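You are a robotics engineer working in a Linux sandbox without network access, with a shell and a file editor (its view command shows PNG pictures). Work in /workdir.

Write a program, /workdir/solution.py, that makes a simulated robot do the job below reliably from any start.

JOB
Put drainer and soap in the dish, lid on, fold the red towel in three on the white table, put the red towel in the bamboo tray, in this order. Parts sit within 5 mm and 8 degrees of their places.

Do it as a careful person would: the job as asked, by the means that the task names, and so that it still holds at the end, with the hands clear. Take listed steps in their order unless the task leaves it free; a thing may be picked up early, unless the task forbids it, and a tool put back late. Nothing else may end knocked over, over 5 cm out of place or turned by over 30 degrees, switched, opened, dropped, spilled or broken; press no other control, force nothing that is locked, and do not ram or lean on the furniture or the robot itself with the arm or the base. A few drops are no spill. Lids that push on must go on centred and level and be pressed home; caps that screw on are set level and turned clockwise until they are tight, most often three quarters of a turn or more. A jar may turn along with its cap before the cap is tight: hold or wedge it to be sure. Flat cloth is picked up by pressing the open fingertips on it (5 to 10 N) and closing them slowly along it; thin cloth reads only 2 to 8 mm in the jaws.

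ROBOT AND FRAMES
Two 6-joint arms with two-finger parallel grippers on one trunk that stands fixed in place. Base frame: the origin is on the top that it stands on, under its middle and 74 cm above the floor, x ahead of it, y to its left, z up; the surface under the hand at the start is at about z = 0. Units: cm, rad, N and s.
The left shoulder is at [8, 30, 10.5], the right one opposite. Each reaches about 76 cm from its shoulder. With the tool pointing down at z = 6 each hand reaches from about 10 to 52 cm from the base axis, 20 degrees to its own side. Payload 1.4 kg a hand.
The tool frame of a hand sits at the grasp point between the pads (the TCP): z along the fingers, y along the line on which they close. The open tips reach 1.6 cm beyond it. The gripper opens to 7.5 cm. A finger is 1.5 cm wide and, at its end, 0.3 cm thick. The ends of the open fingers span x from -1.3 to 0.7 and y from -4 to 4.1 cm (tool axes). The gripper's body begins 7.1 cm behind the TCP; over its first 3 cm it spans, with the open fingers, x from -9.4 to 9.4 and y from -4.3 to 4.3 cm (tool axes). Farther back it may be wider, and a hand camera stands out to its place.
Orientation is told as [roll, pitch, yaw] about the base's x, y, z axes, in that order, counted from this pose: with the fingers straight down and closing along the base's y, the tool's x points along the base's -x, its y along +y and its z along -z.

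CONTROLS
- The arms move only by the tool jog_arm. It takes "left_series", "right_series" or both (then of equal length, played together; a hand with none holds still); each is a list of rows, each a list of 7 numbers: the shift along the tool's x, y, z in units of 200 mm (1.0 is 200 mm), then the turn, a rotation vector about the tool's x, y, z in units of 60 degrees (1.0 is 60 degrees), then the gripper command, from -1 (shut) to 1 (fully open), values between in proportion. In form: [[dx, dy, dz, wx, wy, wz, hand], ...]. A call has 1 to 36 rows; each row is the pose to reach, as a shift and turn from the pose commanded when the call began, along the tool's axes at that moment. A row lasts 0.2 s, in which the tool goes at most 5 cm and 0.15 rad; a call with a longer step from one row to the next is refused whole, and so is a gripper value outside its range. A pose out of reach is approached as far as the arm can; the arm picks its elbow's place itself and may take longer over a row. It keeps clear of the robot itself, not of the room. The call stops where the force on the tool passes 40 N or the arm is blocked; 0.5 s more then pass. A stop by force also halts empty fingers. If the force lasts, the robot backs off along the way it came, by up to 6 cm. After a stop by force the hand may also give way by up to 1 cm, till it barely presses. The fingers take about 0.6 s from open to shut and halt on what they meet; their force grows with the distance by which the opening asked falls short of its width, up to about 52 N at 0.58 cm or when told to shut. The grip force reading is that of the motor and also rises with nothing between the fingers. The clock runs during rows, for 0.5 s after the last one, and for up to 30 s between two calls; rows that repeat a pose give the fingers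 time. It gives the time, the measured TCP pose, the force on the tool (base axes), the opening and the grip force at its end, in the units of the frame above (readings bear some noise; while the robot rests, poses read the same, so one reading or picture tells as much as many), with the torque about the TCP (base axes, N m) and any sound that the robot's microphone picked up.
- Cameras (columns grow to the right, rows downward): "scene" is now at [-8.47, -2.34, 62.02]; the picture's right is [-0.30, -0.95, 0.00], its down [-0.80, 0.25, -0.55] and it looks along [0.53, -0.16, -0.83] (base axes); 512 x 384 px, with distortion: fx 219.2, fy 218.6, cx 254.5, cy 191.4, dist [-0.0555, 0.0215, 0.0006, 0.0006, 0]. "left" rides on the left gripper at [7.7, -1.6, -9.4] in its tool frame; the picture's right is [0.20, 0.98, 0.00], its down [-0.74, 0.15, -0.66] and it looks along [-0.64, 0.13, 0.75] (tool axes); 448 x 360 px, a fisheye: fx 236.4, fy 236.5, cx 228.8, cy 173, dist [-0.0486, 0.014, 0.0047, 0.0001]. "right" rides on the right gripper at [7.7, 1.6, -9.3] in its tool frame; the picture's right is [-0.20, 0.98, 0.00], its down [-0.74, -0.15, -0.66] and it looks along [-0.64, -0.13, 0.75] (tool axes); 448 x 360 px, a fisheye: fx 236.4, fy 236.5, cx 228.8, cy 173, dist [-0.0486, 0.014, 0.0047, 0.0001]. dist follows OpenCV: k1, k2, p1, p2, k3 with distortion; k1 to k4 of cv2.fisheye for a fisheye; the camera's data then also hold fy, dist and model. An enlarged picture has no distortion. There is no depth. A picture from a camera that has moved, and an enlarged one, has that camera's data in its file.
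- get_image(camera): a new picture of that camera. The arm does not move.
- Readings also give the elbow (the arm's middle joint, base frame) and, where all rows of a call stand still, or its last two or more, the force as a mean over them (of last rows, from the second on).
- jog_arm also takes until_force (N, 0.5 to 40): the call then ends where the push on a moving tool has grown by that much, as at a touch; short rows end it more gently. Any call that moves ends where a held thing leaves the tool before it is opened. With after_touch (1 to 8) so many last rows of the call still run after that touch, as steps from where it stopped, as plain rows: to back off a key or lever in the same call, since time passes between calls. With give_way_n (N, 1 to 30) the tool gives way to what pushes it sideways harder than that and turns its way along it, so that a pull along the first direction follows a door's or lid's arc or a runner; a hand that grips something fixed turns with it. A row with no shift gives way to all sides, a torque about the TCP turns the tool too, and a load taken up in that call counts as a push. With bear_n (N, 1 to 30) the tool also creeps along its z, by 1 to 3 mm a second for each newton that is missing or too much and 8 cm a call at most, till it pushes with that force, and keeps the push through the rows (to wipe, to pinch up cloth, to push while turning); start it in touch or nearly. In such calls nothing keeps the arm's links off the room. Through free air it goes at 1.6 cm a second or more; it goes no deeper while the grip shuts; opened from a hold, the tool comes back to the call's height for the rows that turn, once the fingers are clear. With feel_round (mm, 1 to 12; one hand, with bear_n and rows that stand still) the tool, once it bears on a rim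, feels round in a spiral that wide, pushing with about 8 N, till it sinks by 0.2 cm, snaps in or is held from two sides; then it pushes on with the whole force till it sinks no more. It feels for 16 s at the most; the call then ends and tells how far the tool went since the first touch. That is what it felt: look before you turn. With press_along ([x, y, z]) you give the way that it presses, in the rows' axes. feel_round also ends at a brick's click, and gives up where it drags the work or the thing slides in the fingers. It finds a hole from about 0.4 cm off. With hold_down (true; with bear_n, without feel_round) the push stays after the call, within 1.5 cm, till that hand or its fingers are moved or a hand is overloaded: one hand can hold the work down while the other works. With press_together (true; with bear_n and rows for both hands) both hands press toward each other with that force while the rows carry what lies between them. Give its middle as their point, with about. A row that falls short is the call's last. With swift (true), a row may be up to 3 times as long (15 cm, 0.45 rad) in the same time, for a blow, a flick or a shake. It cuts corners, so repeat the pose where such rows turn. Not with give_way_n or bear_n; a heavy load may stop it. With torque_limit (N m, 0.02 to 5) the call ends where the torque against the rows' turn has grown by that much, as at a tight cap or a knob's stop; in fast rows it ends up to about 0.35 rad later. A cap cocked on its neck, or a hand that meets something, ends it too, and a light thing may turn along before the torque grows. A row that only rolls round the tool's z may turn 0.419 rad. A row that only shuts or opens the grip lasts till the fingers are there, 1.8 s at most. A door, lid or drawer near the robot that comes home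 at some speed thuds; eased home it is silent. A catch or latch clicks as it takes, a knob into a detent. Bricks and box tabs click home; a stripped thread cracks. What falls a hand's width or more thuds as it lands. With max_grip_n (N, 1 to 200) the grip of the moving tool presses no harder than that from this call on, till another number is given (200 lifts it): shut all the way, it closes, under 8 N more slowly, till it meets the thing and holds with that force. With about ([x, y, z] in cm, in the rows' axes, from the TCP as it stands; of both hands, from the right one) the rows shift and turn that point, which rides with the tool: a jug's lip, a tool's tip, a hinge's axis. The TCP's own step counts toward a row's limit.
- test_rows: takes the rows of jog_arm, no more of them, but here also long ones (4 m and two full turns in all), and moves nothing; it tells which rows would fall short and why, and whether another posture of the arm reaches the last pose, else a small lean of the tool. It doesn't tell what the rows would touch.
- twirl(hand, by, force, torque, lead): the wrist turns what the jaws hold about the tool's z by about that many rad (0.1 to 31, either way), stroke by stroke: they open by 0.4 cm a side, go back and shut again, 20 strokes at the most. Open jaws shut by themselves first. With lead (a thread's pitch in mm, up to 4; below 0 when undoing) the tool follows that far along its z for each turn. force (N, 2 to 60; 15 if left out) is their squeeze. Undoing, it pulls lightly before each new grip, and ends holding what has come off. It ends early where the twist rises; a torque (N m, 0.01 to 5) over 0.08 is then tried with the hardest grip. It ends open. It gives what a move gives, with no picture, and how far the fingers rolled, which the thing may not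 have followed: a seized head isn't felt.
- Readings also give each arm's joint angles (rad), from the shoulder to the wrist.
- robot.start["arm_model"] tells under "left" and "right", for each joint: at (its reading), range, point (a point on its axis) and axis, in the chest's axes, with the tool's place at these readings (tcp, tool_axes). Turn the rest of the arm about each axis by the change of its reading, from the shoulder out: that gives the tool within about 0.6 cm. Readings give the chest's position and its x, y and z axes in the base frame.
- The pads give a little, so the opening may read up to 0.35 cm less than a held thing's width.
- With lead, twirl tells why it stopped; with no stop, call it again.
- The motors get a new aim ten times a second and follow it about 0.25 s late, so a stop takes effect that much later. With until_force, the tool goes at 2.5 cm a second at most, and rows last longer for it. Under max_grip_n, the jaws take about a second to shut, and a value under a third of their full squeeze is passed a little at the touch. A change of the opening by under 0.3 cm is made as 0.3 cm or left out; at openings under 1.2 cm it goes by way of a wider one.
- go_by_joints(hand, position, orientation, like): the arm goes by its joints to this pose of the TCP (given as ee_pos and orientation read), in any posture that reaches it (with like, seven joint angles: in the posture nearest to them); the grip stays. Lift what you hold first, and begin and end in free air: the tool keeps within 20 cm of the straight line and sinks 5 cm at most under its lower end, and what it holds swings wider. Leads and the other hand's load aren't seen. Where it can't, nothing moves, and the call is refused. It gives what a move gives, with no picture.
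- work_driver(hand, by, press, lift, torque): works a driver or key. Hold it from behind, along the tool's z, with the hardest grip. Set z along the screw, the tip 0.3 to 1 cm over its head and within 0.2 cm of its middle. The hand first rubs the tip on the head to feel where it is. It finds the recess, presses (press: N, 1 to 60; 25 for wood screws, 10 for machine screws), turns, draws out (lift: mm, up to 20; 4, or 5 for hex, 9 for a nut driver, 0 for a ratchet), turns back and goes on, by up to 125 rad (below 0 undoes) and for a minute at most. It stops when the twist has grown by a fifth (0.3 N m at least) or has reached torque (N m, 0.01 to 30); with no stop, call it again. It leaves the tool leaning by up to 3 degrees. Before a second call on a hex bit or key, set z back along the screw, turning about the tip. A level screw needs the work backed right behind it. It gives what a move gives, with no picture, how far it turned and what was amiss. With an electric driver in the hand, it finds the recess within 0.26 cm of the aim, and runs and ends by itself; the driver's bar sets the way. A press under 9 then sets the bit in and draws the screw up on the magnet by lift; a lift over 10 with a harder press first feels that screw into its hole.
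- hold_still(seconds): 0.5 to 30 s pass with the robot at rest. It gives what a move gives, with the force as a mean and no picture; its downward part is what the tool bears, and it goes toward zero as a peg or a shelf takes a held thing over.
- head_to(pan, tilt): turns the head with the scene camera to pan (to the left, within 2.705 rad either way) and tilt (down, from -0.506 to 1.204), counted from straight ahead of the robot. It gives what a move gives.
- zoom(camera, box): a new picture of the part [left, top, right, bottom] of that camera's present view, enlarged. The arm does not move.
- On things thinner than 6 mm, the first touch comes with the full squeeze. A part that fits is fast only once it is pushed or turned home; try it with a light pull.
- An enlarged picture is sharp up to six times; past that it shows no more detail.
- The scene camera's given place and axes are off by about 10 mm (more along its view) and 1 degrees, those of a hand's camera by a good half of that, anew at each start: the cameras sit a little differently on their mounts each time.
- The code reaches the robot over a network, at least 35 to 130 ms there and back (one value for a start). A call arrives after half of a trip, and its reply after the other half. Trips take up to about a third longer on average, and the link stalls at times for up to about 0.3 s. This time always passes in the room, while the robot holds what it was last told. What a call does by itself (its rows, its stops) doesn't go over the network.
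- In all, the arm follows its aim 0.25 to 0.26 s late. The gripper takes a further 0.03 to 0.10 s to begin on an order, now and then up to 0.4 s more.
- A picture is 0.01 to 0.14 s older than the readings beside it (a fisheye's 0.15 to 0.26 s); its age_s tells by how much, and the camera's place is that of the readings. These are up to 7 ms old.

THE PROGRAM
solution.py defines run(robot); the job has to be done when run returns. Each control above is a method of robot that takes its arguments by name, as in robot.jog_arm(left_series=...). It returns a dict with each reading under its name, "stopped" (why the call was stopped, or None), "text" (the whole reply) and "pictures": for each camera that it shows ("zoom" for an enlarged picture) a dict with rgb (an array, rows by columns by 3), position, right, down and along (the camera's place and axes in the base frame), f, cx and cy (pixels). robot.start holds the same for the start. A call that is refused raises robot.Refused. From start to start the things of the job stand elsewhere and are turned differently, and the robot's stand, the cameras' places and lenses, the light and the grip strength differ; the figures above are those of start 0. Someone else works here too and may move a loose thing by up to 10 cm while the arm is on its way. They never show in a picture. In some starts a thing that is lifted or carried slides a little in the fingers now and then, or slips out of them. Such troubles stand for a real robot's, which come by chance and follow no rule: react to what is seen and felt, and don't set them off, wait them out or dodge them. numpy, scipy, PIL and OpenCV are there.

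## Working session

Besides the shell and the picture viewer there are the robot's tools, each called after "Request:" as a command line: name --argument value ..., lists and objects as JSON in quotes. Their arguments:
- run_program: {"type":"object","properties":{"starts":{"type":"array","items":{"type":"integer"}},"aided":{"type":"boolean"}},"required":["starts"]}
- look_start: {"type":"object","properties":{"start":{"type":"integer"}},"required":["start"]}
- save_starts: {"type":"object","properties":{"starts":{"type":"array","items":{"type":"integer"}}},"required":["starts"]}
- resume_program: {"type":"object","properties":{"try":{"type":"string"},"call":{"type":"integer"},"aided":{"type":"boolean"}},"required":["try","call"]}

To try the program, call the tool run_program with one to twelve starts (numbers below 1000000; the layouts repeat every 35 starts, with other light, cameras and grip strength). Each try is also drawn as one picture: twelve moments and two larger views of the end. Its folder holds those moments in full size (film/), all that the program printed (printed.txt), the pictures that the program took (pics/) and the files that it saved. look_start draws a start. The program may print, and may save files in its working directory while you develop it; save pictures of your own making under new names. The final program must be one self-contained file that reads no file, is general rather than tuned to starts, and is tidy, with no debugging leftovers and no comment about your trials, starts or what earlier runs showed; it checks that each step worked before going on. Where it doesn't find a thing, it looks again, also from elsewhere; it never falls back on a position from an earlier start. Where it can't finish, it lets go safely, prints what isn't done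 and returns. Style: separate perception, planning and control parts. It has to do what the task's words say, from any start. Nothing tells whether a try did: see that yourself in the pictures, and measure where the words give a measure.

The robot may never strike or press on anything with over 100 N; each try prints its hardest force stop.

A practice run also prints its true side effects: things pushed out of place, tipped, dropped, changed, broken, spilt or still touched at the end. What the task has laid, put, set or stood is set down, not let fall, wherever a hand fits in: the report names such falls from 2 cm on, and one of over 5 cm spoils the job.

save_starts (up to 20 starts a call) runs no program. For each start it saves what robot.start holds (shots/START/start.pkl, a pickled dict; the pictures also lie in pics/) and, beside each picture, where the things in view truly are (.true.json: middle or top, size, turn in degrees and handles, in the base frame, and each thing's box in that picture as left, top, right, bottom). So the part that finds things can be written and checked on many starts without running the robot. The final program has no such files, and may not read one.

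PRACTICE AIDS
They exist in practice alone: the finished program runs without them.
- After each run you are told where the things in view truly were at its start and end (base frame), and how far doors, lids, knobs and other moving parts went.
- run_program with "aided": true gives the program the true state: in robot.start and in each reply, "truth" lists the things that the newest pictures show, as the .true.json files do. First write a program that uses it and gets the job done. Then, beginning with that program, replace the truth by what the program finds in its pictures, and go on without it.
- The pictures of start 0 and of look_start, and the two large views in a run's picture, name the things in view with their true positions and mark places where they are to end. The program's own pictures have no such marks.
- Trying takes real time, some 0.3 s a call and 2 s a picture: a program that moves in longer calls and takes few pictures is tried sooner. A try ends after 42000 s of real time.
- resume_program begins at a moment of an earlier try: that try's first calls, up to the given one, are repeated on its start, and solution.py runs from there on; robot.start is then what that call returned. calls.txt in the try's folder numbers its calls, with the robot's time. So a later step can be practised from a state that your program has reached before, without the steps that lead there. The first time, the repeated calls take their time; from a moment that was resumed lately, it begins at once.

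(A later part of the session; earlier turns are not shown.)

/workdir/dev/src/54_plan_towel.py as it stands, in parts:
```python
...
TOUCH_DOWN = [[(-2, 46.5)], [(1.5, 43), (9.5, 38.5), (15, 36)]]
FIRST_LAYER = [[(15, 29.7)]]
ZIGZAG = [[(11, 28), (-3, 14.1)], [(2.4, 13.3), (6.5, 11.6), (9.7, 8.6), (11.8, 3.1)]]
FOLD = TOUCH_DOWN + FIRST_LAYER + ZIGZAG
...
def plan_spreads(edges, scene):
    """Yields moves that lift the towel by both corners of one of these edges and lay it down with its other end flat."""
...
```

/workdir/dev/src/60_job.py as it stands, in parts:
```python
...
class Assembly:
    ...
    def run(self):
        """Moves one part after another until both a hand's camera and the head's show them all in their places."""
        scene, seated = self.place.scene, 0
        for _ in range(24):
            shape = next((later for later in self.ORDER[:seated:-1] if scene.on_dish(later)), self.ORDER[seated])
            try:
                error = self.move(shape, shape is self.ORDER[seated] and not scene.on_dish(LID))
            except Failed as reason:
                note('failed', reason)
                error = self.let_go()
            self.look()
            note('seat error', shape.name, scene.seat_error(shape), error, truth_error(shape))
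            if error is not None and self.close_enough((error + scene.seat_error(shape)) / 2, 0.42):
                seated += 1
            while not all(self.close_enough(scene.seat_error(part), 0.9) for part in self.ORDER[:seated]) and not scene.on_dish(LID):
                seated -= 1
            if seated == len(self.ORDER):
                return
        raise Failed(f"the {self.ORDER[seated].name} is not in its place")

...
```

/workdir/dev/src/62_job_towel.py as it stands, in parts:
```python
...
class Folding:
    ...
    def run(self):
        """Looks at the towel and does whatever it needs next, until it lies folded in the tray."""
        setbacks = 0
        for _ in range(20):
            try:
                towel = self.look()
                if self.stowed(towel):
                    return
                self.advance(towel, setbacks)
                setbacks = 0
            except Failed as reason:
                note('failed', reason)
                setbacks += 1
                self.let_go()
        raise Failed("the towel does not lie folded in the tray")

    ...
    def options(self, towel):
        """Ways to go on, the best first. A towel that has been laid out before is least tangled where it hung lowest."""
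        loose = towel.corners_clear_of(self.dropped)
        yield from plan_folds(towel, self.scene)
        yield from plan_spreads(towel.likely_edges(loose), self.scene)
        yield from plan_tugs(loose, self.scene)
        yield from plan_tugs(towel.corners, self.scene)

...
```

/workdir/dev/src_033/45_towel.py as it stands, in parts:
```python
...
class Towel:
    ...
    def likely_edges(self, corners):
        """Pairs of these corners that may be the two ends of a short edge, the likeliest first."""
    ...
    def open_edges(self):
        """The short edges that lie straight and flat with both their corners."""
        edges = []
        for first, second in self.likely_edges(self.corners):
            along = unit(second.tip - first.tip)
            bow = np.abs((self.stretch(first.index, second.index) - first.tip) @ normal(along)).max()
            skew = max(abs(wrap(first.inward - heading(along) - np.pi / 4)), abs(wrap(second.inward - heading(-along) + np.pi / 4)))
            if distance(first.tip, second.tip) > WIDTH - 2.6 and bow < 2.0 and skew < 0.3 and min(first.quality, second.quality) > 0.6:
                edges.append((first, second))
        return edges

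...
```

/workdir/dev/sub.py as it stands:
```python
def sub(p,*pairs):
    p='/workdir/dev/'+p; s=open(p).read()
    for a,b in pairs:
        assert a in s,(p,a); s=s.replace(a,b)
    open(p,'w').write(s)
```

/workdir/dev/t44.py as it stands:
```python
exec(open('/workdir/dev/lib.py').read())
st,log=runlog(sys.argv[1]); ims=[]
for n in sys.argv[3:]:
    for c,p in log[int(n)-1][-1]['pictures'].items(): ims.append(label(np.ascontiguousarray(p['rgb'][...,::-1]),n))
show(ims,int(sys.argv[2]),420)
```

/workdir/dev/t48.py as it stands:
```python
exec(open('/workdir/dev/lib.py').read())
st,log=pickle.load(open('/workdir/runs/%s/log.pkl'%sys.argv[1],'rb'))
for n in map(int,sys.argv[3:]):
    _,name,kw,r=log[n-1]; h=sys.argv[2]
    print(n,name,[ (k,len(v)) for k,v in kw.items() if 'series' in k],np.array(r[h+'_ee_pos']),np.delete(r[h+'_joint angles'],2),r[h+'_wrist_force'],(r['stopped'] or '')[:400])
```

View /workdir/dev/t.png

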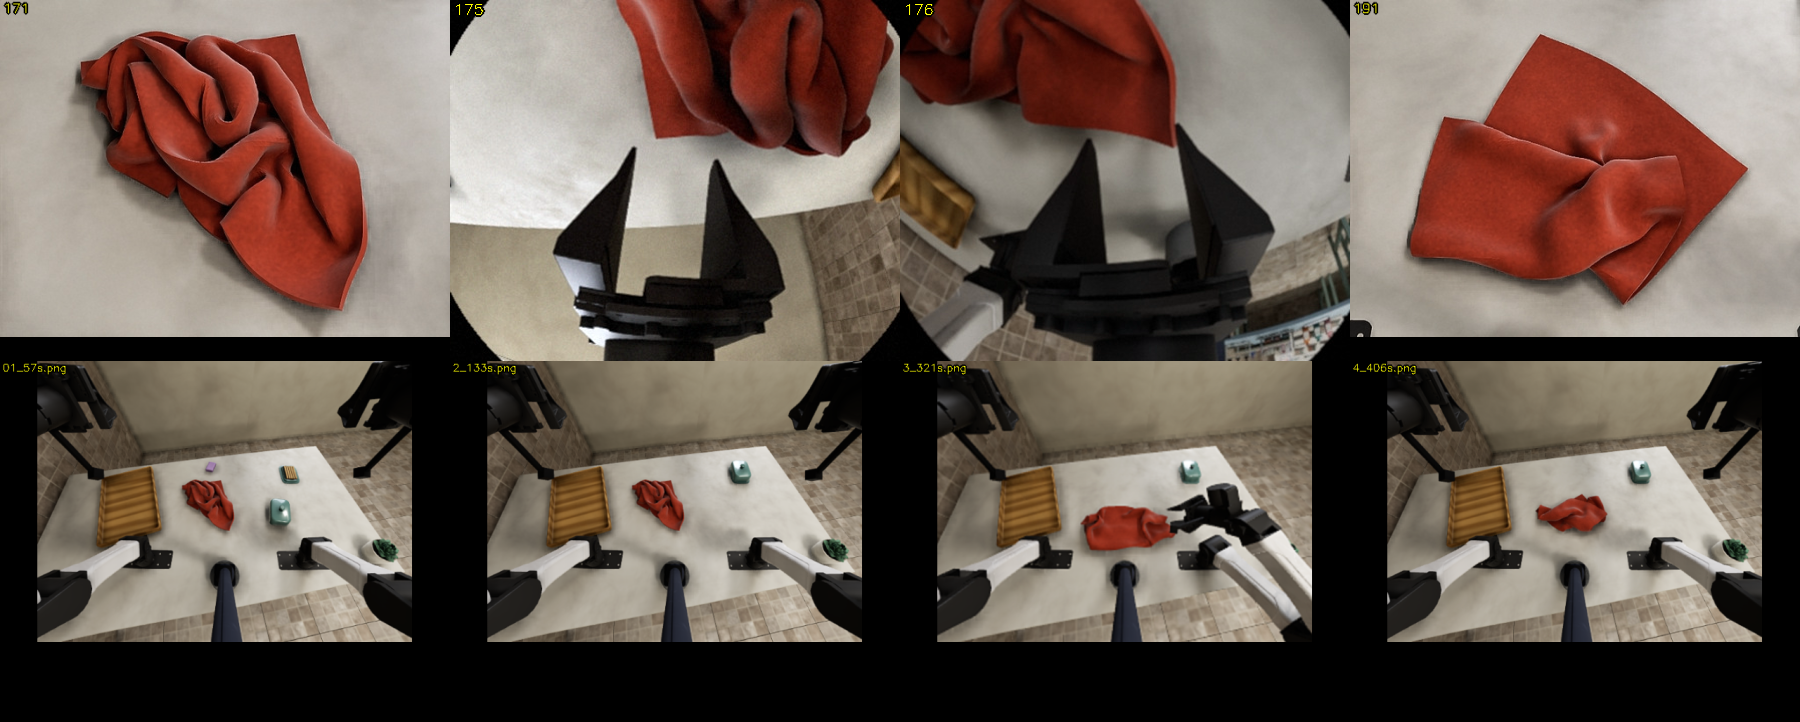

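```bash
cd /workdir/dev && python3 - <<'E'
from sub import sub
sub('src/45_towel.py',("bow < 2.0 and skew < 0.3 ","bow < 3.0 and skew < 0.35 "))
sub('src/62_job_towel.py',("plan_spreads(towel.likely_edges(loose), self.scene)","plan_spreads(towel.open_edges() + towel.likely_edges(loose), self.scene)"),("range(20):","range(24):"))
sub('src/54_plan_towel.py',("FIRST_LAYER = [[(15, 29.7)]]","FIRST_LAYER = [[(13.8, 30.9)]]"),
("ZIGZAG = [[(11, 28), (-3, 14.1)], [(2.4, 13.3), (6.5, 11.6), (9.7, 8.6), (11.8, 3.1)]]","ZIGZAG = [[(9.8, 29.2), (-4.3, 15.2)], [(1.5, 14.3), (5.9, 12.4), (9.3, 9.1), (11.6, 3.1)]]"))
E
awk '$1>=48 && $1<=92' ../runs/034_start531/out.txt | grep -E 'relative|fit dish|failed|plan' | cut -c1-120; grep -h SITS ../runs/034_start*/out.txt | cut -d' ' -f3-6 | sort | column -c 160
```

```text
53 50s/112 fit dish 0.61 0.67 [-0.32,-2.09,0.17] [0.29,0.08,-1.12]
53 50s/112 relative [1.05,2.02,3.54] 0.48 true None
55 51s/115 fit dish 0.64 0.76 [0.35,0.25,0.1] [0.28,-0.38,0.81]
55 51s/115 relative [-0.43,-0.0,3.5] -1.44 true None
57 52s/119 fit dish 0.69 0.74 [-0.71,-0.08,0.16] [-1.3,1.58,0.76]
57 52s/119 relative [0.47,-0.38,2.7] -0.09 true None
59 53s/123 fit dish 0.68 0.72 [-0.29,-0.14,0.09] [-0.63,0.42,-1.82]
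59 53s/123 relative [0.43,0.44,2.81] 2.19 true None
61 54s/126 fit dish 0.79 0.78 [0.08,0.33,0.13] [0.01,-0.19,0.69]
61 54s/126 relative [-0.16,-0.4,3.86] 0.11 true None
63 56s/130 fit dish 0.73 0.76 [0.42,0.45,0.41] [0.5,-0.09,-1.31]
63 56s/130 relative [-0.25,-0.51,2.1] 0.26 true None
65 57s/133 fit dish 0.87 0.74 [0.15,0.1,0.18] [0.38,0.08,0.92]
65 57s/133 relative [-0.23,0.21,2.88] 0.70 true None
67 58s/137 fit dish 0.88 0.75 [-0.03,0.02,-0.14] [-0.02,-0.02,-0.13]
67 58s/137 relative [0.17,-0.12,3.28] 0.04 true None
69 60s/141 fit dish 0.85 0.75 [-0.35,-0.07,0.02] [0.15,-0.02,-0.99]
69 60s/141 relative [0.29,-0.37,1.97] -0.52 true None
71 61s/145 fit dish 0.82 0.74 [0.08,-0.01,0.15] [0.24,0.08,0.8]
71 61s/145 relative [-0.38,0.6,2.84] -0.91 true None
73 62s/149 fit dish 0.70 0.94 [0.44,-0.09,-0.27] [-0.62,-0.27,1.58]
73 62s/149 relative [-0.39,-0.65,5.15] -1.05 true None
75 63s/152 fit dish 0.81 0.75 [-0.11,0.16,0.24] [0.3,-0.07,-2.58]
75 63s/152 relative [0.09,0.2,2.39] 1.95 true None
77 65s/155 fit dish 0.82 0.75 [-0.1,-0.01,-0.08] [-0.08,0.13,1.61]
77 65s/155 relative [0.13,0.03,3.32] -0.49 true None
79 66s/158 fit dish 0.81 0.75 [-0.28,-0.02,0.05] [-0.12,-0.19,-1.79]
79 66s/158 relative [0.25,-0.55,1.91] 0.59 true None
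81 67s/162 fit dish 0.86 0.74 [0.07,-0.06,0.1] [0.2,0.47,-0.02]
81 67s/162 relative [0.09,0.57,2.74] 0.59 true None
83 68s/166 fit dish 0.81 0.76 [-0.03,0.01,-0.16] [0.01,0.06,1.0]
83 68s/166 relative [0.03,0.14,3.32] -0.80 true None
84 70s/168 failed the soap cannot be lined upbash: column: command not found
```

```bash
cd /workdir/dev && awk '$1>=44 && $1<=125' ../runs/034_start531/out.txt | grep -vE 'found|fit dish' | cut -c1-120 | grep -v width | head -60; python3 t48.py 034_start531 right 52 54 56 58 60 62 64 66 68 70 72 74 76 78 80; python3 t48.py 034_start531 left 52 54; grep -h SITS ../runs/034_start*/out.txt | cut -d' ' -f4-6 | sort | paste - - - -; python3 t44.py 034_start531 4 53 57 59 61 63 69 73 79
```

```text
45 40s/91 fit soap 0.95 1.00 [0.04,-0.81,0.32] [3.73,-1.79,-0.26]
47 41s/93 fit soap 0.98 1.00 [-0.03,0.04,-0.02] [-0.14,0.09,0.3]
48 42s/95 at grip [0.03,-0.04,-0.02] 1
51 45s/101 fit soap 1.00 0.73 [-0.04,0.1,0.42] [-2.6,0.23,-0.37]
53 50s/112 fit soap 1.00 0.57 [0.03,-0.03,-0.12] [-0.73,-0.26,-0.26]
53 50s/112 relative [1.05,2.02,3.54] 0.48 true None
55 51s/115 fit soap 0.98 0.45 [0.03,-0.03,-0.09] [1.13,0.0,-1.01]
55 51s/115 relative [-0.43,-0.0,3.5] -1.44 true None
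57 52s/118 fit soap 0.97 0.33 [-0.01,-0.05,-0.09] [0.44,-0.71,0.01]
57 52s/119 relative [0.47,-0.38,2.7] -0.09 true None
59 53s/123 fit soap 0.97 0.64 [0.07,0.01,-0.0] [1.68,-0.83,0.26]
59 53s/123 relative [0.43,0.44,2.81] 2.19 true None
61 54s/126 fit soap 1.00 0.73 [0.04,0.09,-0.16] [0.36,-0.37,1.03]
61 54s/126 relative [-0.16,-0.4,3.86] 0.11 true None
63 56s/130 fit soap 0.97 0.33 [0.08,0.02,-0.07] [-0.19,-0.53,-0.24]
63 56s/130 relative [-0.25,-0.51,2.1] 0.26 true None
65 57s/133 fit soap 0.97 0.68 [0.06,0.01,-0.06] [-0.51,-0.54,1.15]
65 57s/133 relative [-0.23,0.21,2.88] 0.70 true None
67 58s/137 fit soap 0.93 0.71 [0.06,0.04,-0.04] [-0.9,-0.7,0.94]
67 58s/137 relative [0.17,-0.12,3.28] 0.04 true None
69 60s/141 fit soap 0.96 0.52 [0.15,-0.06,0.0] [0.71,-0.33,-0.43]
69 60s/141 relative [0.29,-0.37,1.97] -0.52 true None
71 61s/145 fit soap 0.98 0.45 [0.02,0.15,0.05] [-1.14,-0.53,-0.35]
71 61s/145 relative [-0.38,0.6,2.84] -0.91 true None
73 62s/149 fit soap 1.00 0.76 [0.09,0.1,-0.21] [-1.37,-0.53,0.15]
73 62s/149 relative [-0.39,-0.65,5.15] -1.05 true None
75 63s/152 fit soap 0.97 0.61 [0.07,0.08,-0.04] [-0.9,-0.38,-0.19]
75 63s/152 relative [0.09,0.2,2.39] 1.95 true None
77 65s/155 fit soap 0.99 0.74 [0.03,0.02,-0.06] [-1.38,-0.37,0.57]
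77 65s/155 relative [0.13,0.03,3.32] -0.49 true None
79 66s/158 fit soap 1.00 0.50 [0.13,-0.24,-0.02] [1.59,0.02,-0.47]
79 66s/158 relative [0.25,-0.55,1.91] 0.59 true None
81 67s/162 fit soap 1.00 0.44 [0.08,0.07,-0.04] [-0.55,-0.31,-0.19]
81 67s/162 relative [0.09,0.57,2.74] 0.59 true None
83 68s/166 fit soap 0.99 0.72 [0.04,0.03,-0.04] [-0.49,-0.25,-0.18]
83 68s/166 relative [0.03,0.14,3.32] -0.80 true None
84 70s/168 failed the soap cannot be lined up
98 81s/199 seat error soap [-4.71,9.49,-0.04] None None
98 81s/199 plan soap right 0.00 4.00 True
100 86s/205 fit soap 1.00 1.00 [-0.02,0.53,-0.22] [2.03,-1.86,3.99]
102 87s/208 fit soap 1.00 1.00 [0.08,0.1,0.05] [0.68,-0.84,0.1]
103 88s/209 at grip [-0.15,-0.02,-0.16] 1
106 92s/218 fit soap 1.00 0.62 [0.14,0.07,0.19] [-1.19,0.43,-0.23]
108 94s/224 fit soap 1.00 0.40 [0.04,-0.1,-0.07] [-0.26,0.56,0.32]
108 94s/224 relative [-0.12,-0.21,3.35] -2.98 true None
110 95s/228 fit soap 1.00 0.38 [0.06,-0.1,-0.06] [-0.1,0.3,0.43]
110 95s/228 relative [-0.01,-0.03,2.52] -0.37 true None
112 96s/231 fit soap 1.00 0.32 [0.08,-0.09,-0.08] [-0.18,0.6,-0.11]
112 96s/231 relative [-0.08,-0.06,1.9] -0.63 true None
115 99s/235 fit soap 1.00 0.53 [0.07,-0.04,-0.02] [0.0,-0.3,-1.39]
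115 99s/235 SITS soap [0.03,-0.01,1.8] 0.13 true None
123 102s/244 seat error soap [-0.15,-0.01,-0.02] [0.03,0.0,-0.02] None
123 102s/245 plan lid right 0.00 2.00 True
52 jog_arm [('left_series', 20)] [ 28.23 -30.08  42.98] [ 0.01 -0.63  1.43  1.01  1.58 -0.01] [-0.5, -0.2, -1.8] 
54 jog_arm [('left_series', 3)] [ 28.23 -30.09  42.99] [ 0.01 -0.63  1.43  1.01  1.58 -0.01] [0.8, 1.4, 0.2] 
56 jog_arm [('left_series', 2)] [ 28.23 -30.08  42.98] [ 0.01 -0.63  1.43  1.01  1.58 -0.01] [1.0, 0.6, -1.3] 
58 jog_arm [('left_series', 3)] [ 28.23 -30.07  42.99] [ 0.01 -0.63  1.43  1.01  1.58 -0.01] [0.5, 0.2, -1.1] 
60 jog_arm [('left_series', 1)] [ 28.23 -30.09  42.98] [ 0.01 -0.63  1.43  1.01  1.58 -0.01] [-0.1, 0.9, -0.8] 
62 jog_arm [('left_series', 2)] [ 28.23 -30.08  42.98] [ 0.01 -0.63  1.43  1.01  1.58 -0.01] [0.1, 0.4, -1.1] 
64 jog_arm [('left_series', 3)] [ 28.23 -30.08  42.98] [ 0.01 -0.63  1.43  1.01  1.58 -0.01] [0.5, -0.3, -0.4] 
66 jog_arm [('left_series', 3)] [ 28.23 -30.08  42.98] [ 0.01 -0.63  1.43  1.01  1.58 -0.01] [1.0, 0.7, -1.0] 
68 jog_arm [('left_series', 2)] [ 28.24 -30.08  42.98] [ 0.01 -0.63  1.43  1.01  1.58 -0.01] [1.2, 1.2, -0.6] 
70 jog_arm [('left_series', 3)] [ 28.24 -30.08  42.98] [ 0.01 -0.63  1.43  1.01  1.58 -0.01] [0.4, 0.5, -1.2] 
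72 jog_arm [('left_series', 2)] [ 28.24 -30.07  42.98] [ 0.01 -0.63  1.43  1.01  1.58 -0.01] [0.6, -0.4, -1.0] 
74 jog_arm [('left_series', 2)] [ 28.23 -30.08  42.98] [ 0.01 -0.63  1.43  1.01  1.58 -0.01] [0.7, 0.8, -1.6] 
76 jog_arm [('left_series', 2)] [ 28.23 -30.08  42.98] [ 0.01 -0.63  1.43  1.01  1.58 -0.01] [0.4, 0.6, -1.7] 
78 jog_arm [('left_series', 1)] [ 28.23 -30.08  42.98] [ 0.01 -0.63  1.43  1.01  1.58 -0.01] [0.1, 0.9, -1.3] 
80 jog_arm [('left_series', 3)] [ 28.23 -30.08  42.98] [ 0.01 -0.63  1.43  1.01  1.58 -0.01] [0.3, 2.3, -1.2] 
52 jog_arm [('left_series', 20)] [ 23.56 -24.28   5.62] [ 1.25  0.91  0.83  0.84  1.53 -0.05] [-2.8, 8.8, -2.0] 
54 jog_arm [('left_series', 3)] [ 22.93 -26.35   5.63] [ 1.27  1.03  0.61  0.93  1.54 -0.04] [0.1, 5.1, -1.9] 
drainer [-0.03,-0.01,0.68] 2.05	drainer [-0.04,0.01,0.69] 0.81	drainer [-0.09,0.14,0.6] 2.77	drainer [-0.11,-0.06,0.6] 1.74
drainer [-0.12,0.1,0.74] 2.68	drainer [-0.15,0.09,0.67] 2.19	drainer [-0.46,0.01,0.85] 2.07	drainer [0.09,0.06,0.88] 1.13
drainer [0.12,0.29,0.81] 1.63	drainer [0.17,-0.06,0.67] 1.18	drainer [0.19,0.1,0.61] 2.01	drainer [0.23,-0.04,0.5] 1.25
lid [-0.01,-0.09,0.5] 0.36	lid [-0.12,0.26,0.4] 0.55	lid [-0.15,-0.13,0.4] 0.32	lid [-0.15,0.34,0.57] 0.58
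lid [-0.21,-0.01,0.62] 0.72	lid [-0.35,0.3,0.38] 0.34	lid [0.03,-0.05,0.51] 0.52	lid [0.07,0.06,0.53] 0.40
lid [0.1,-0.15,0.55] 0.23	lid [0.14,-0.24,0.55] 0.33	lid [0.18,-0.04,0.61] 0.39	lid [0.21,0.14,0.52] 0.47
soap [-0.01,-0.07,1.7] 0.58	soap [-0.05,0.19,1.81] 0.73	soap [-0.06,-0.01,1.54] 0.38	soap [-0.16,-0.03,1.88] 0.69
soap [-0.16,-0.05,1.89] 1.82	soap [-0.38,-0.15,1.89] 1.71	soap [0.02,-0.57,1.88] 2.74	soap [0.03,-0.01,1.8] 0.13
soap [0.03,0.15,1.83] 0.09	soap [0.09,-0.07,1.74] 0.51	soap [0.09,-0.29,1.75] 0.38	soap [0.21,0.05,1.93] 0.62
soap [0.24,0.01,1.91] 0.52			
```

View /workdir/dev/t.png

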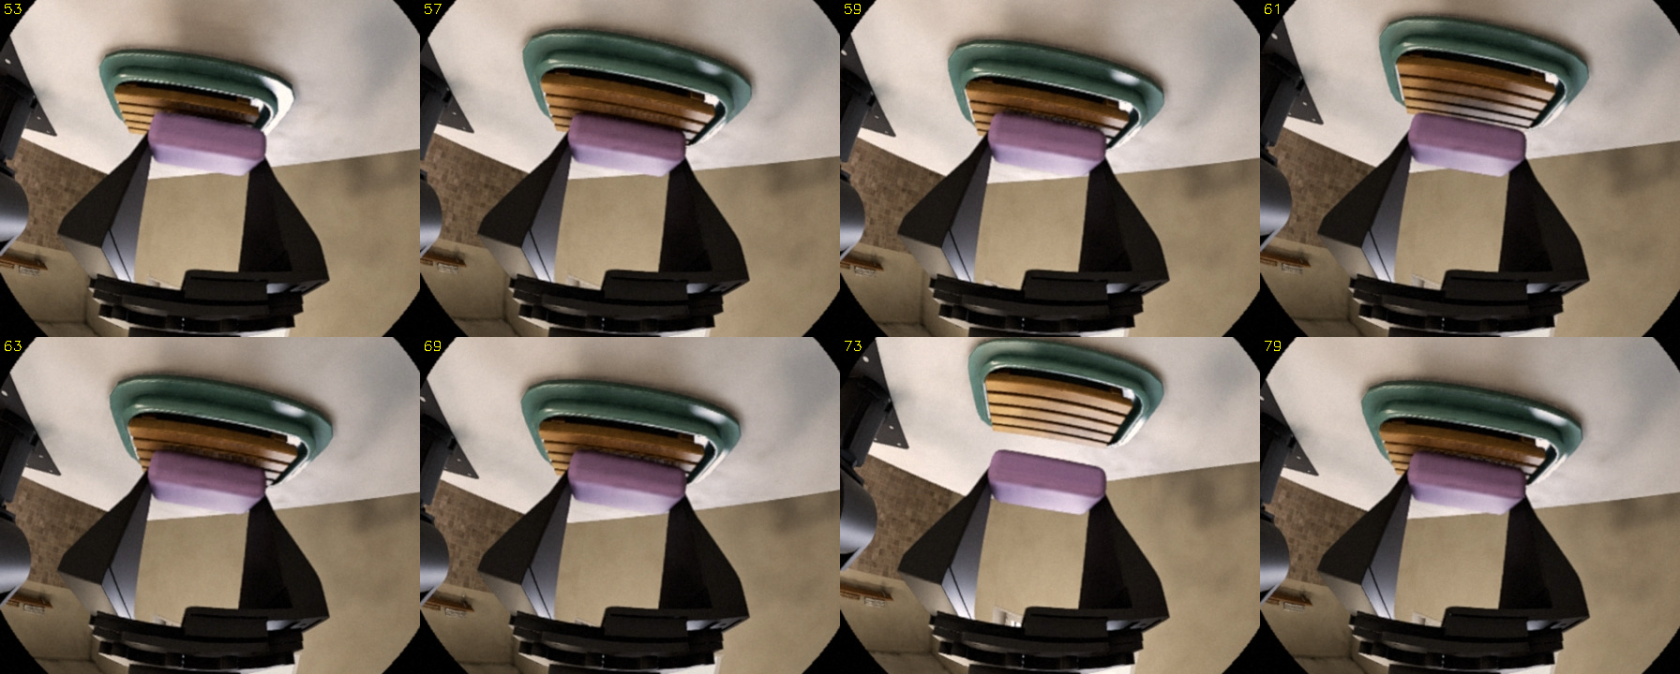

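```bash
cd /workdir/dev && W=110 ./sum.sh 034 'seat error' 14 | grep -v 'None None'; cat src/52_plan_parts.py
```

```text
== 525 206 263s/935
42 28s/76 seat error drainer [-0.43,0.17,0.01] [-0.16,-0.01,-0.0] None
71 52s/133 seat error soap [-0.47,0.17,-0.01] [-0.19,0.05,-0.01] None
96 79s/196 seat error lid [-0.3,0.09,-0.0] [-0.37,0.04,-0.01] None
== 526 233 286s/1155
41 31s/93 seat error drainer [-0.02,0.07,-0.0] [-0.14,0.11,-0.01] None
69 54s/156 seat error soap [-0.15,0.17,0.01] [0.03,0.06,0.01] None
112 96s/263 seat error lid [0.07,0.13,-0.0] [0.04,0.08,-0.0] None
== 527 206 293s/1073
41 33s/85 seat error drainer [-0.05,-0.13,-0.0] [-0.08,-0.15,-0.0] None
68 59s/145 seat error soap [0.02,-0.19,0.0] [0.05,-0.16,-0.0] None
95 91s/213 seat error lid [-0.05,-0.1,-0.01] [-0.26,-0.37,-0.0] None
== 528 290 350s/1356
85 70s/183 seat error drainer [-0.06,-0.12,-0.01] [-0.15,-0.28,-0.01] None
128 103s/275 seat error soap [0.01,0.25,0.0] [0.16,0.04,0.01] None
159 135s/358 seat error lid [-0.33,0.15,-0.0] [-0.18,0.05,0.0] None
== 529 213 281s/1090
40 28s/82 seat error drainer [-0.21,0.06,-0.01] [-0.13,-0.09,-0.01] None
80 61s/165 seat error soap [-0.05,0.24,-0.03] [0.06,0.24,-0.01] None
105 91s/235 seat error lid [-0.06,0.2,-0.04] [-0.04,0.08,-0.01] None
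== 530 260 315s/1147
80 56s/152 seat error drainer [-0.1,-0.01,-0.01] [-0.21,-0.01,-0.01] None
105 79s/210 seat error soap [-0.09,0.16,-0.01] [0.06,-0.02,-0.01] None
132 109s/291 seat error lid [-0.2,-0.04,-0.02] [-0.25,-0.05,-0.01] None
== 531 262 324s/1161
43 35s/85 seat error drainer [-0.37,-0.08,0.0] [-0.44,-0.14,-0.0] None
123 102s/244 seat error soap [-0.15,-0.01,-0.02] [0.03,0.0,-0.02] None
150 133s/315 seat error lid [0.23,-0.11,0.01] [0.21,-0.19,-0.0] None
== 532 217 291s/1104
41 29s/81 seat error drainer [-0.05,0.09,-0.01] [-0.02,-0.02,-0.01] None
66 51s/136 seat error soap [0.09,0.18,-0.01] [0.17,0.13,-0.01] None
91 82s/210 seat error lid [0.05,0.07,0.01] [0.05,-0.03,0.01] None
== 533 232 278s/976
41 28s/70 seat error drainer [-0.03,-0.12,-0.02] [-0.1,0.04,-0.0] None
90 65s/171 seat error soap [0.31,-0.24,-0.0] [0.32,-0.25,-0.01] None
115 93s/230 seat error lid [0.1,-0.1,-0.01] [0.12,-0.18,0.01] None
== 534 226 292s/1159
42 28s/74 seat error drainer [-0.05,-0.07,0.02] [0.0,-0.04,0.02] None
69 52s/131 seat error soap [0.24,0.27,-0.03] [0.24,0.19,-0.01] None
96 81s/196 seat error lid [0.19,0.14,0.0] [0.1,0.14,0.01] None
== 535 497 846s/3529
52 32s/97 seat error drainer [0.16,-0.2,-0.03] [-0.22,0.08,0.09] None
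110 82s/217 seat error soap [0.08,-0.53,-0.01] [-0.01,-0.58,0.01] None
137 103s/271 seat error soap [-0.01,0.1,0.0] [0.09,-0.07,0.01] None
166 132s/342 seat error lid [0.33,0.06,0.0] [-0.09,0.27,0.01] None
== 536 220 288s/1040
41 29s/73 seat error drainer [-0.07,-0.11,0.0] [0.01,-0.12,0.0] None
66 50s/121 seat error soap [-0.14,0.11,-0.01] [-0.13,0.08,-0.01] None
91 78s/184 seat error lid [0.11,-0.11,0.01] [0.06,-0.19,-0.01] None
# ======================================================================================================================
# Planning: moving the parts
# ======================================================================================================================

@dataclass(frozen=True)
class Handling:
    """How a part is handled.

    It is held at `hold_height` with the tips `depth` farther on; its foot is carried at `carry_height`, or at
    `over_dish`, and lined up at `last_check`. `widths` tells its width for each turn of the hand, in degrees.
    """
    hold_height: float
    depth: float
    carry_height: float
    over_dish: float
    last_check: float
    widths: dict


HANDLING = {DRAINER: Handling(0.95, 0.35, 3.0, 3.2, 2.2, {0: 5.2, 180: 5.2}),
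            SOAP: Handling(1.2, 0.48, 3.2, 3.4, 2.7, {0: 4.0, 180: 4.0, 90: 6.2, 270: 6.2}),
            LID: Handling(5.8, 1.0, 3.0, 5.4, 2.0, dict.fromkeys(range(0, 360, 15), 2.0))}
HOVER = 3.2
ABOVE_RIM = DISH.height + 0.3


@dataclass
class Transfer:
    """One hand's way of taking a part to a goal. `grip` is the tool's pose in the part's frame."""
    shape: Shape
    hand: str
    grip: tuple
    width: float
    goal: tuple
    into_dish: bool
    scene: Scene

    @property
    def opening(self):
        return min(self.width + 2.6, OPEN)


class Grips:
    """All the ways of holding a part, as tool poses in the part's frame."""

    def __init__(self, shape):
        handling = HANDLING[shape]
        yaws, tilts = np.array(list(itertools.product(handling.widths, np.arange(-0.825, 0.83, 0.075)))).T
        self.widths = np.array([handling.widths[yaw] for yaw in yaws])
        self.rots = tool_axes(np.radians(yaws), tilts)
        self.tcps = tcp_for(handling.hold_height * UP + handling.depth * self.rots[..., 2], self.rots)
        self.cost = 2 * np.abs(tilts) + 1.5 * (self.widths > 6)

    def costs(self, hand, pose, lift, obstacles):
        """For each grip, how awkward it is with the part at this pose and up to `lift` above; infinite if it can't be."""
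        tcps, rots = placed(self.tcps, pose), pose[1] @ self.rots
        allowed = obstacles.clearance(hand, (tcps + lift * UP, rots), 0.0, room=0.04) > 0.5
        for width in np.unique(self.widths):
            pick = allowed & (self.widths == width)
            allowed[pick] = obstacles.clearance(hand, (tcps[pick], rots[pick]), min(width + 2.6, OPEN)) > 0.1
        joints = inverse(hand, tcps, rots)
        cost = 3 * np.maximum(0.25 - joint_room(joints), 0) + 0.08 * joints[:, 5] ** 2
        for farther in (1.0, 2.2):
            cost += 0.4 * (joint_room(inverse(hand, tcps + at_height(farther * direction(bearing(hand, tcps)), lift), rots)) < 0.02)
        return np.where(allowed, cost, np.inf)


def footprint(shape, pose, margin=0.3):
    """Spheres along the lower edge of a thing, for one pose or an array of them."""
    ring = at_height(square_grid((0, 0), 1, 0.5).reshape(-1, 2) * (shape.half - 0.5), 0.5)
    return pose[0][..., None, :] + ring @ np.swapaxes(pose[1], -1, -2), np.full(len(ring), 0.5 + margin)


def carry_path(shape, hand, grip, start, goal, scene, most_lean=0.0):
    """Tool poses that take a held part, level and low, from one pose to another, or None."""
    obstacles = Obstacles(scene, without=(shape,))
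    vias = np.vstack([(start[0] + goal[0])[:2] / 2, square_grid((30, 0), 60, 4.0).reshape(-1, 2)])
    lengths = distance(vias, start[0]) + distance(vias, goal[0])
    vias = vias[np.argsort(lengths)][np.sort(lengths) < lengths[0] + 30]
    turn = wrap(yaw_of(goal) - yaw_of(start))
    for extra, via in itertools.product((0.0, 5.0), vias):
        height = HANDLING[shape].carry_height + extra
        counts = [int(distance(via, end[0]) / 2.5) + 2 for end in (start, goal)]
        places = resample([at_height(point, height) for point in (start[0], via, goal[0])], counts)
        places = np.vstack([at_height(start[0], height), places, goal[0]])
        for end in (start[0], goal[0]):
            places[:-1, 2] = np.maximum(places[:-1, 2], end[2] - 0.3 * np.maximum(distance(places[:-1], end) - 11, 0))
        if table_margin(scene.table, places).min() < 2:
            continue
        along = np.linspace(0, 1, len(places))
        for by, power, lean in itertools.product((turn, turn - 2 * np.pi * np.sign(turn)), (1.0, 2.5, 0.4),
                                                 np.arange(0, most_lean + 1e-6, 0.06)):
            rots = turn_about(2, yaw_of(start) + by * along ** power)
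            poses = leaning(hand, (places + rots @ grip[0] + lean * shape.half[0] * UP, rots @ grip[1]), lean)
            joints = inverse(hand, *poses)
            if joint_room(joints).min() > 0.03 and np.abs(np.diff(joints, axis=0)).max() < 1.2:
                feet = footprint(shape, (places, rots))
                if min(obstacles.gap(*feet).min(), body_gap(feet[0]).min() + 1.5, obstacles.arm_gap(hand, joints, 0).min() - 0.5) > 0:
                    return list(zip(*poses))
    return None


def spare_places(shape, scene, near):
    """Free places on the table for a part, the nearest first."""
    places = square_grid((30, 0), 60, 4.0).reshape(-1, 2)
    radius = np.linalg.norm(shape.half) + 1.5
    gaps = Obstacles(scene, without=(shape,)).gap(at_height(places, 0.0)[:, None], np.array([radius]))
    places = places[(gaps > 0) & (table_margin(scene.table, places) > radius) & (body_gap(places) > radius)]
    return places[np.argsort(distance(places, scene.poses[shape][0]) + 0.6 * distance(places, near))]


def plan_transfer(shape, scene, into_dish):
    """The way to move a part, if need be with the hand brushing the towel; or None."""
    scenes = (replace(scene, cloth=scene.cloth * [1, 1, share] - (1 - share) * UP) for share in (1.0, 0.6, 0.2))
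    return next(filter(None, (transfer_among(shape, flatter, into_dish) for flatter in scenes)), None)


def beside_dish(shape, scene):
    """What is in the way of a hand that holds this part within the dish's rim."""
    return Obstacles(scene, without=[shape] + [other for other in (DISH, DRAINER, SOAP) if scene.in_dish(other)])


def transfer_among(shape, scene, into_dish):
    """The way to put a part in the dish or, if that is not wanted or can't be done in one go, to a place from which it can."""
    grips, start, seat = Grips(shape), scene.poses[shape], scene.seat(shape)
    at_seat, elsewhere = beside_dish(shape, scene), Obstacles(scene, without=(shape,))
    at_start = at_seat if scene.in_dish(shape) else elsewhere
    seats = [(seat[0], turn_about(2, turn) @ seat[1]) for turn in (0, np.pi)]
    picks = {hand: grips.costs(hand, start, HOVER, at_start) + grips.cost for hand in HANDS}
    lift = HANDLING[shape].over_dish - SEAT[shape]
    puts = {(hand, k): grips.costs(hand, seats[k], lift, at_seat) for hand in HANDS for k in (0, 1)}

    lifted = (at_height(start[0], HANDLING[shape].over_dish if distance(start[0], seat[0]) < 12 else 0.0), start[1])

    def best_of(options, into_dish):
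        ranked = sorted(((cost[index], index, hand, goal) for hand, goal, cost in options
                         for index in np.argsort(cost)[:3] if np.isfinite(cost[index])), key=lambda option: option[0])
        for _, index, hand, goal in ranked[:5]:
            grip = grips.tcps[index], grips.rots[index]
            height = HANDLING[shape].over_dish if into_dish else HANDLING[shape].carry_height
            if carry_path(shape, hand, grip, lifted, (at_height(goal[0], height), goal[1]), scene):
                return Transfer(shape, hand, grip, grips.widths[index], goal, into_dish, scene)
        return None

    transfer = into_dish and best_of([(hand, seats[k], picks[hand] + cost + 0.15 * abs(wrap(yaw_of(seats[k]) - yaw_of(start))))
                                      for (hand, k), cost in puts.items()], True)
    if transfer:
        return transfer
    finishes = {hand: np.minimum(puts[hand, 0], puts[hand, 1]) + grips.cost for hand in HANDS}
    if not into_dish:
        finishes = {hand: np.minimum(cost, 10) for hand, cost in finishes.items()}
    if not (np.isfinite(list(picks.values())).any() and np.isfinite(list(finishes.values())).any()):
        return None
    for places in np.array_split(spare_places(shape, scene, seat[0])[:90:2], 3):
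        options = []
        for xy, turn in itertools.product(places, np.radians(np.arange(-150, 181, 30))):
            goal = standing(xy, yaw_of(start) + turn)
            costs = {hand: grips.costs(hand, goal, HOVER + 2, elsewhere) for hand in HANDS}
            after = min((costs[hand] + finishes[hand]).min() for hand in HANDS) + 0.03 * distance(xy, start[0])
            options += [(hand, goal, picks[hand] + costs[hand] + after) for hand in HANDS]
        transfer = best_of(options, False)
        if transfer:
            return transfer
    return None


def room_round(shape, scene, shifts=np.zeros(3)):
    """The gap, seen from above, between a part and the other things; also for each of an array of shifts of the part."""
    position, rot = scene.poses[shape]
    return Obstacles(scene, without=(shape,)).gap(*footprint(shape, (at_height(position, -20.0) + shifts, rot), 0.0))


def plan_nudge(shape, scene):
    """The hand, the orientation of its shut fingers, and the shift by which they draw a part into the clear."""
    top = raised(scene.poses[shape], shape.height)[0]
    shifts = at_height(np.concatenate([length * direction(np.radians(np.arange(0, 360, 20))) for length in (3, 5, 8)]), 0.0)
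    rooms = np.array([room_round(shape, scene, share * shifts) for share in np.linspace(0, 1, 5)])
    cost = hinge(3.5 - rooms[-1]) + 3 * hinge(np.minimum(rooms[0], 0.5) - rooms.min(0)) + 0.1 * distance(shifts, (0, 0))
    cost += hinge(6 - np.minimum(table_margin(scene.table, top + shifts), body_gap(top + shifts)))
    obstacles, options = Obstacles(scene, without=(DISH, DRAINER, SOAP)), []
    for hand, tilt, roll in itertools.product(HANDS, np.arange(0, 1.01, 0.1), (0.0, -0.8, 0.8)):
        rot = tool_axes(bearing(hand, top) + roll, tilt, bearing(hand, top))
        gaps = [obstacles.clearance(hand, (tcp_for(tips, rot), rot), 0.0, room=0.12)
                for tips in np.broadcast_arrays(top + HOVER * UP, top, top + shifts)]
        reach = distance(top + shifts, arm_base(hand))
        total = cost + tilt + 0.3 * abs(roll) + 0.3 * (hinge(reach - 42) + hinge(18 - reach))
        total = np.where(np.min(gaps, 0) > 0, total, np.inf)
        options.append((total.min(), hand, rot, shifts[total.argmin()]))
    best = min(options, key=lambda option: option[0])
    if not np.isfinite(best[0]):
        raise Failed(f"no hand can move the {shape.name}")
    return best[1:]


def lined_up(tool, part, dish, height):
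    """The tool's pose that brings the held part square over the dish; all three poses are as one picture shows them."""
    local = compose(inverted(dish), part)
    level = turn_about(2, yaw_of(dish))
    spin = -wrap(yaw_of(local), np.pi)
    lean = np.cross(local[1][:, 2], UP)
    lean *= max(1 - 0.06 / max(np.linalg.norm(lean), 1e-6), 0)
    turn = level @ turn_about(2, spin) @ rotation_matrix(lean) @ level.T
    return part[0] + level @ (height * UP - local[0]) + turn @ (tool[0] - part[0]), turn @ tool[1]


def lowest_tip(tool):
    """The height of the lowest corner of the fingertips."""
    return placed(FINGER[:3], tool)[:, 2].min()
```

```bash
cd /workdir/dev && python3 - <<'E'
import glob,numpy as np
R={}
for f in sorted(glob.glob('/workdir/runs/02[1-9]*/out.txt')+glob.glob('/workdir/runs/03[0-3]*/out.txt')):
    for l in open(f):
        if ' seat error ' in l:
            w=l.split()
            if len(w)<8: continue
            a,b,t=map(eval,w[5:8])
            if b is None or t is None: continue
            R.setdefault(w[4],[]).append((np.hypot(*((np.array(a)+b)/2)[:2]),np.hypot(*t[:2]),np.hypot(*a[:2]),np.hypot(*b[:2]),*t))
np.set_printoptions(precision=2,suppress=True,linewidth=170)
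for k,v in R.items():
    v=np.array(v); print(k,len(v),'true-est',(v[:,1]-v[:,0]).mean().round(3),(v[:,1]-v[:,0]).std().round(3)); print(v[np.argsort(-np.maximum(v[:,0],v[:,1]))[:12]])
E
```

```text
drainer 88 true-est -0.027 0.071
[[ 0.95  1.1   0.98  0.92  1.05  0.34  0.95 -1.    5.  ]
 [ 0.97  1.1   0.99  0.94  1.09  0.15  0.95 -1.    5.  ]
 [ 0.44  0.44  0.45  0.44 -0.05  0.44  0.95  0.    8.  ]
 [ 0.42  0.44  0.45  0.39 -0.05  0.44  0.65  0.    0.  ]
 [ 0.42  0.2   0.54  0.34 -0.2  -0.04  0.65  2.    0.  ]
 [ 0.39  0.32  0.36  0.41 -0.32 -0.02  0.65  0.    0.  ]
 [ 0.38  0.32  0.48  0.31 -0.    0.32  0.65 -1.    0.  ]
 [ 0.35  0.2   0.51  0.24 -0.04  0.2   0.65  2.    0.  ]
 [ 0.34  0.22  0.42  0.26  0.11 -0.19  0.65 -2.    0.  ]
 [ 0.34  0.22  0.31  0.37  0.15  0.16  0.65  0.    0.  ]
 [ 0.33  0.22  0.34  0.31 -0.03  0.22  0.65 -1.    0.  ]
 [ 0.27  0.32  0.23  0.31  0.25  0.2   0.65  0.    0.  ]]
soap 96 true-est 0.014 0.062
[[ 0.76  0.77  0.79  0.74 -0.16 -0.75  1.95  2.    0.  ]
 [ 0.65  0.67  0.57  0.74 -0.66  0.11  1.95  0.    0.  ]
 [ 0.53  0.5   0.6   0.46  0.16 -0.47  1.95  0.    0.  ]
 [ 0.46  0.5   0.47  0.44  0.09  0.49  1.95  0.    0.  ]
 [ 0.47  0.45  0.53  0.42 -0.04  0.45  1.95 -2.    0.  ]
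 [ 0.45  0.41  0.66  0.24 -0.13  0.39  1.95  0.    0.  ]
 [ 0.34  0.45  0.3   0.41 -0.44  0.07  1.95 -2.    0.  ]
 [ 0.45  0.41  0.53  0.37  0.06 -0.41  1.95 -1.    0.  ]
 [ 0.33  0.41  0.44  0.23 -0.13  0.39  1.95 -1.    0.  ]
 [ 0.31  0.41  0.42  0.25  0.02  0.41  1.95 -1.    0.  ]
 [ 0.4   0.41  0.47  0.33  0.15 -0.38  1.95  1.    0.  ]
 [ 0.4   0.36  0.48  0.34 -0.06  0.36  1.95 -1.    0.  ]]
lid 82 true-est 0.013 0.085
[[ 0.79  0.78  0.79  0.82 -0.76 -0.19  0.95  0.    4.  ]
 [ 0.51  0.23  0.19  0.84 -0.21  0.09  0.55  0.    0.  ]
 [ 0.47  0.5   0.63  0.32 -0.47 -0.16  0.95  1.    4.  ]
 [ 0.39  0.23  0.18  0.61 -0.21  0.09  0.55  0.    0.  ]
 [ 0.38  0.3   0.35  0.46  0.21 -0.21  0.55  0.    0.  ]
 [ 0.37  0.23  0.34  0.4   0.15  0.17  0.55  0.    0.  ]
 [ 0.37  0.31  0.48  0.26  0.25  0.19  0.55  0.    0.  ]
 [ 0.33  0.23  0.42  0.28 -0.2  -0.11  0.55  0.    0.  ]
 [ 0.33  0.22  0.35  0.31  0.18 -0.13  0.55  0.    0.  ]
 [ 0.31  0.32  0.15  0.47 -0.2  -0.25  0.55  0.    0.  ]
 [ 0.24  0.32  0.17  0.33  0.22  0.23  0.55  0.    0.  ]
 [ 0.27  0.31  0.3   0.25  0.27  0.16  0.55  0.    0.  ]]
```

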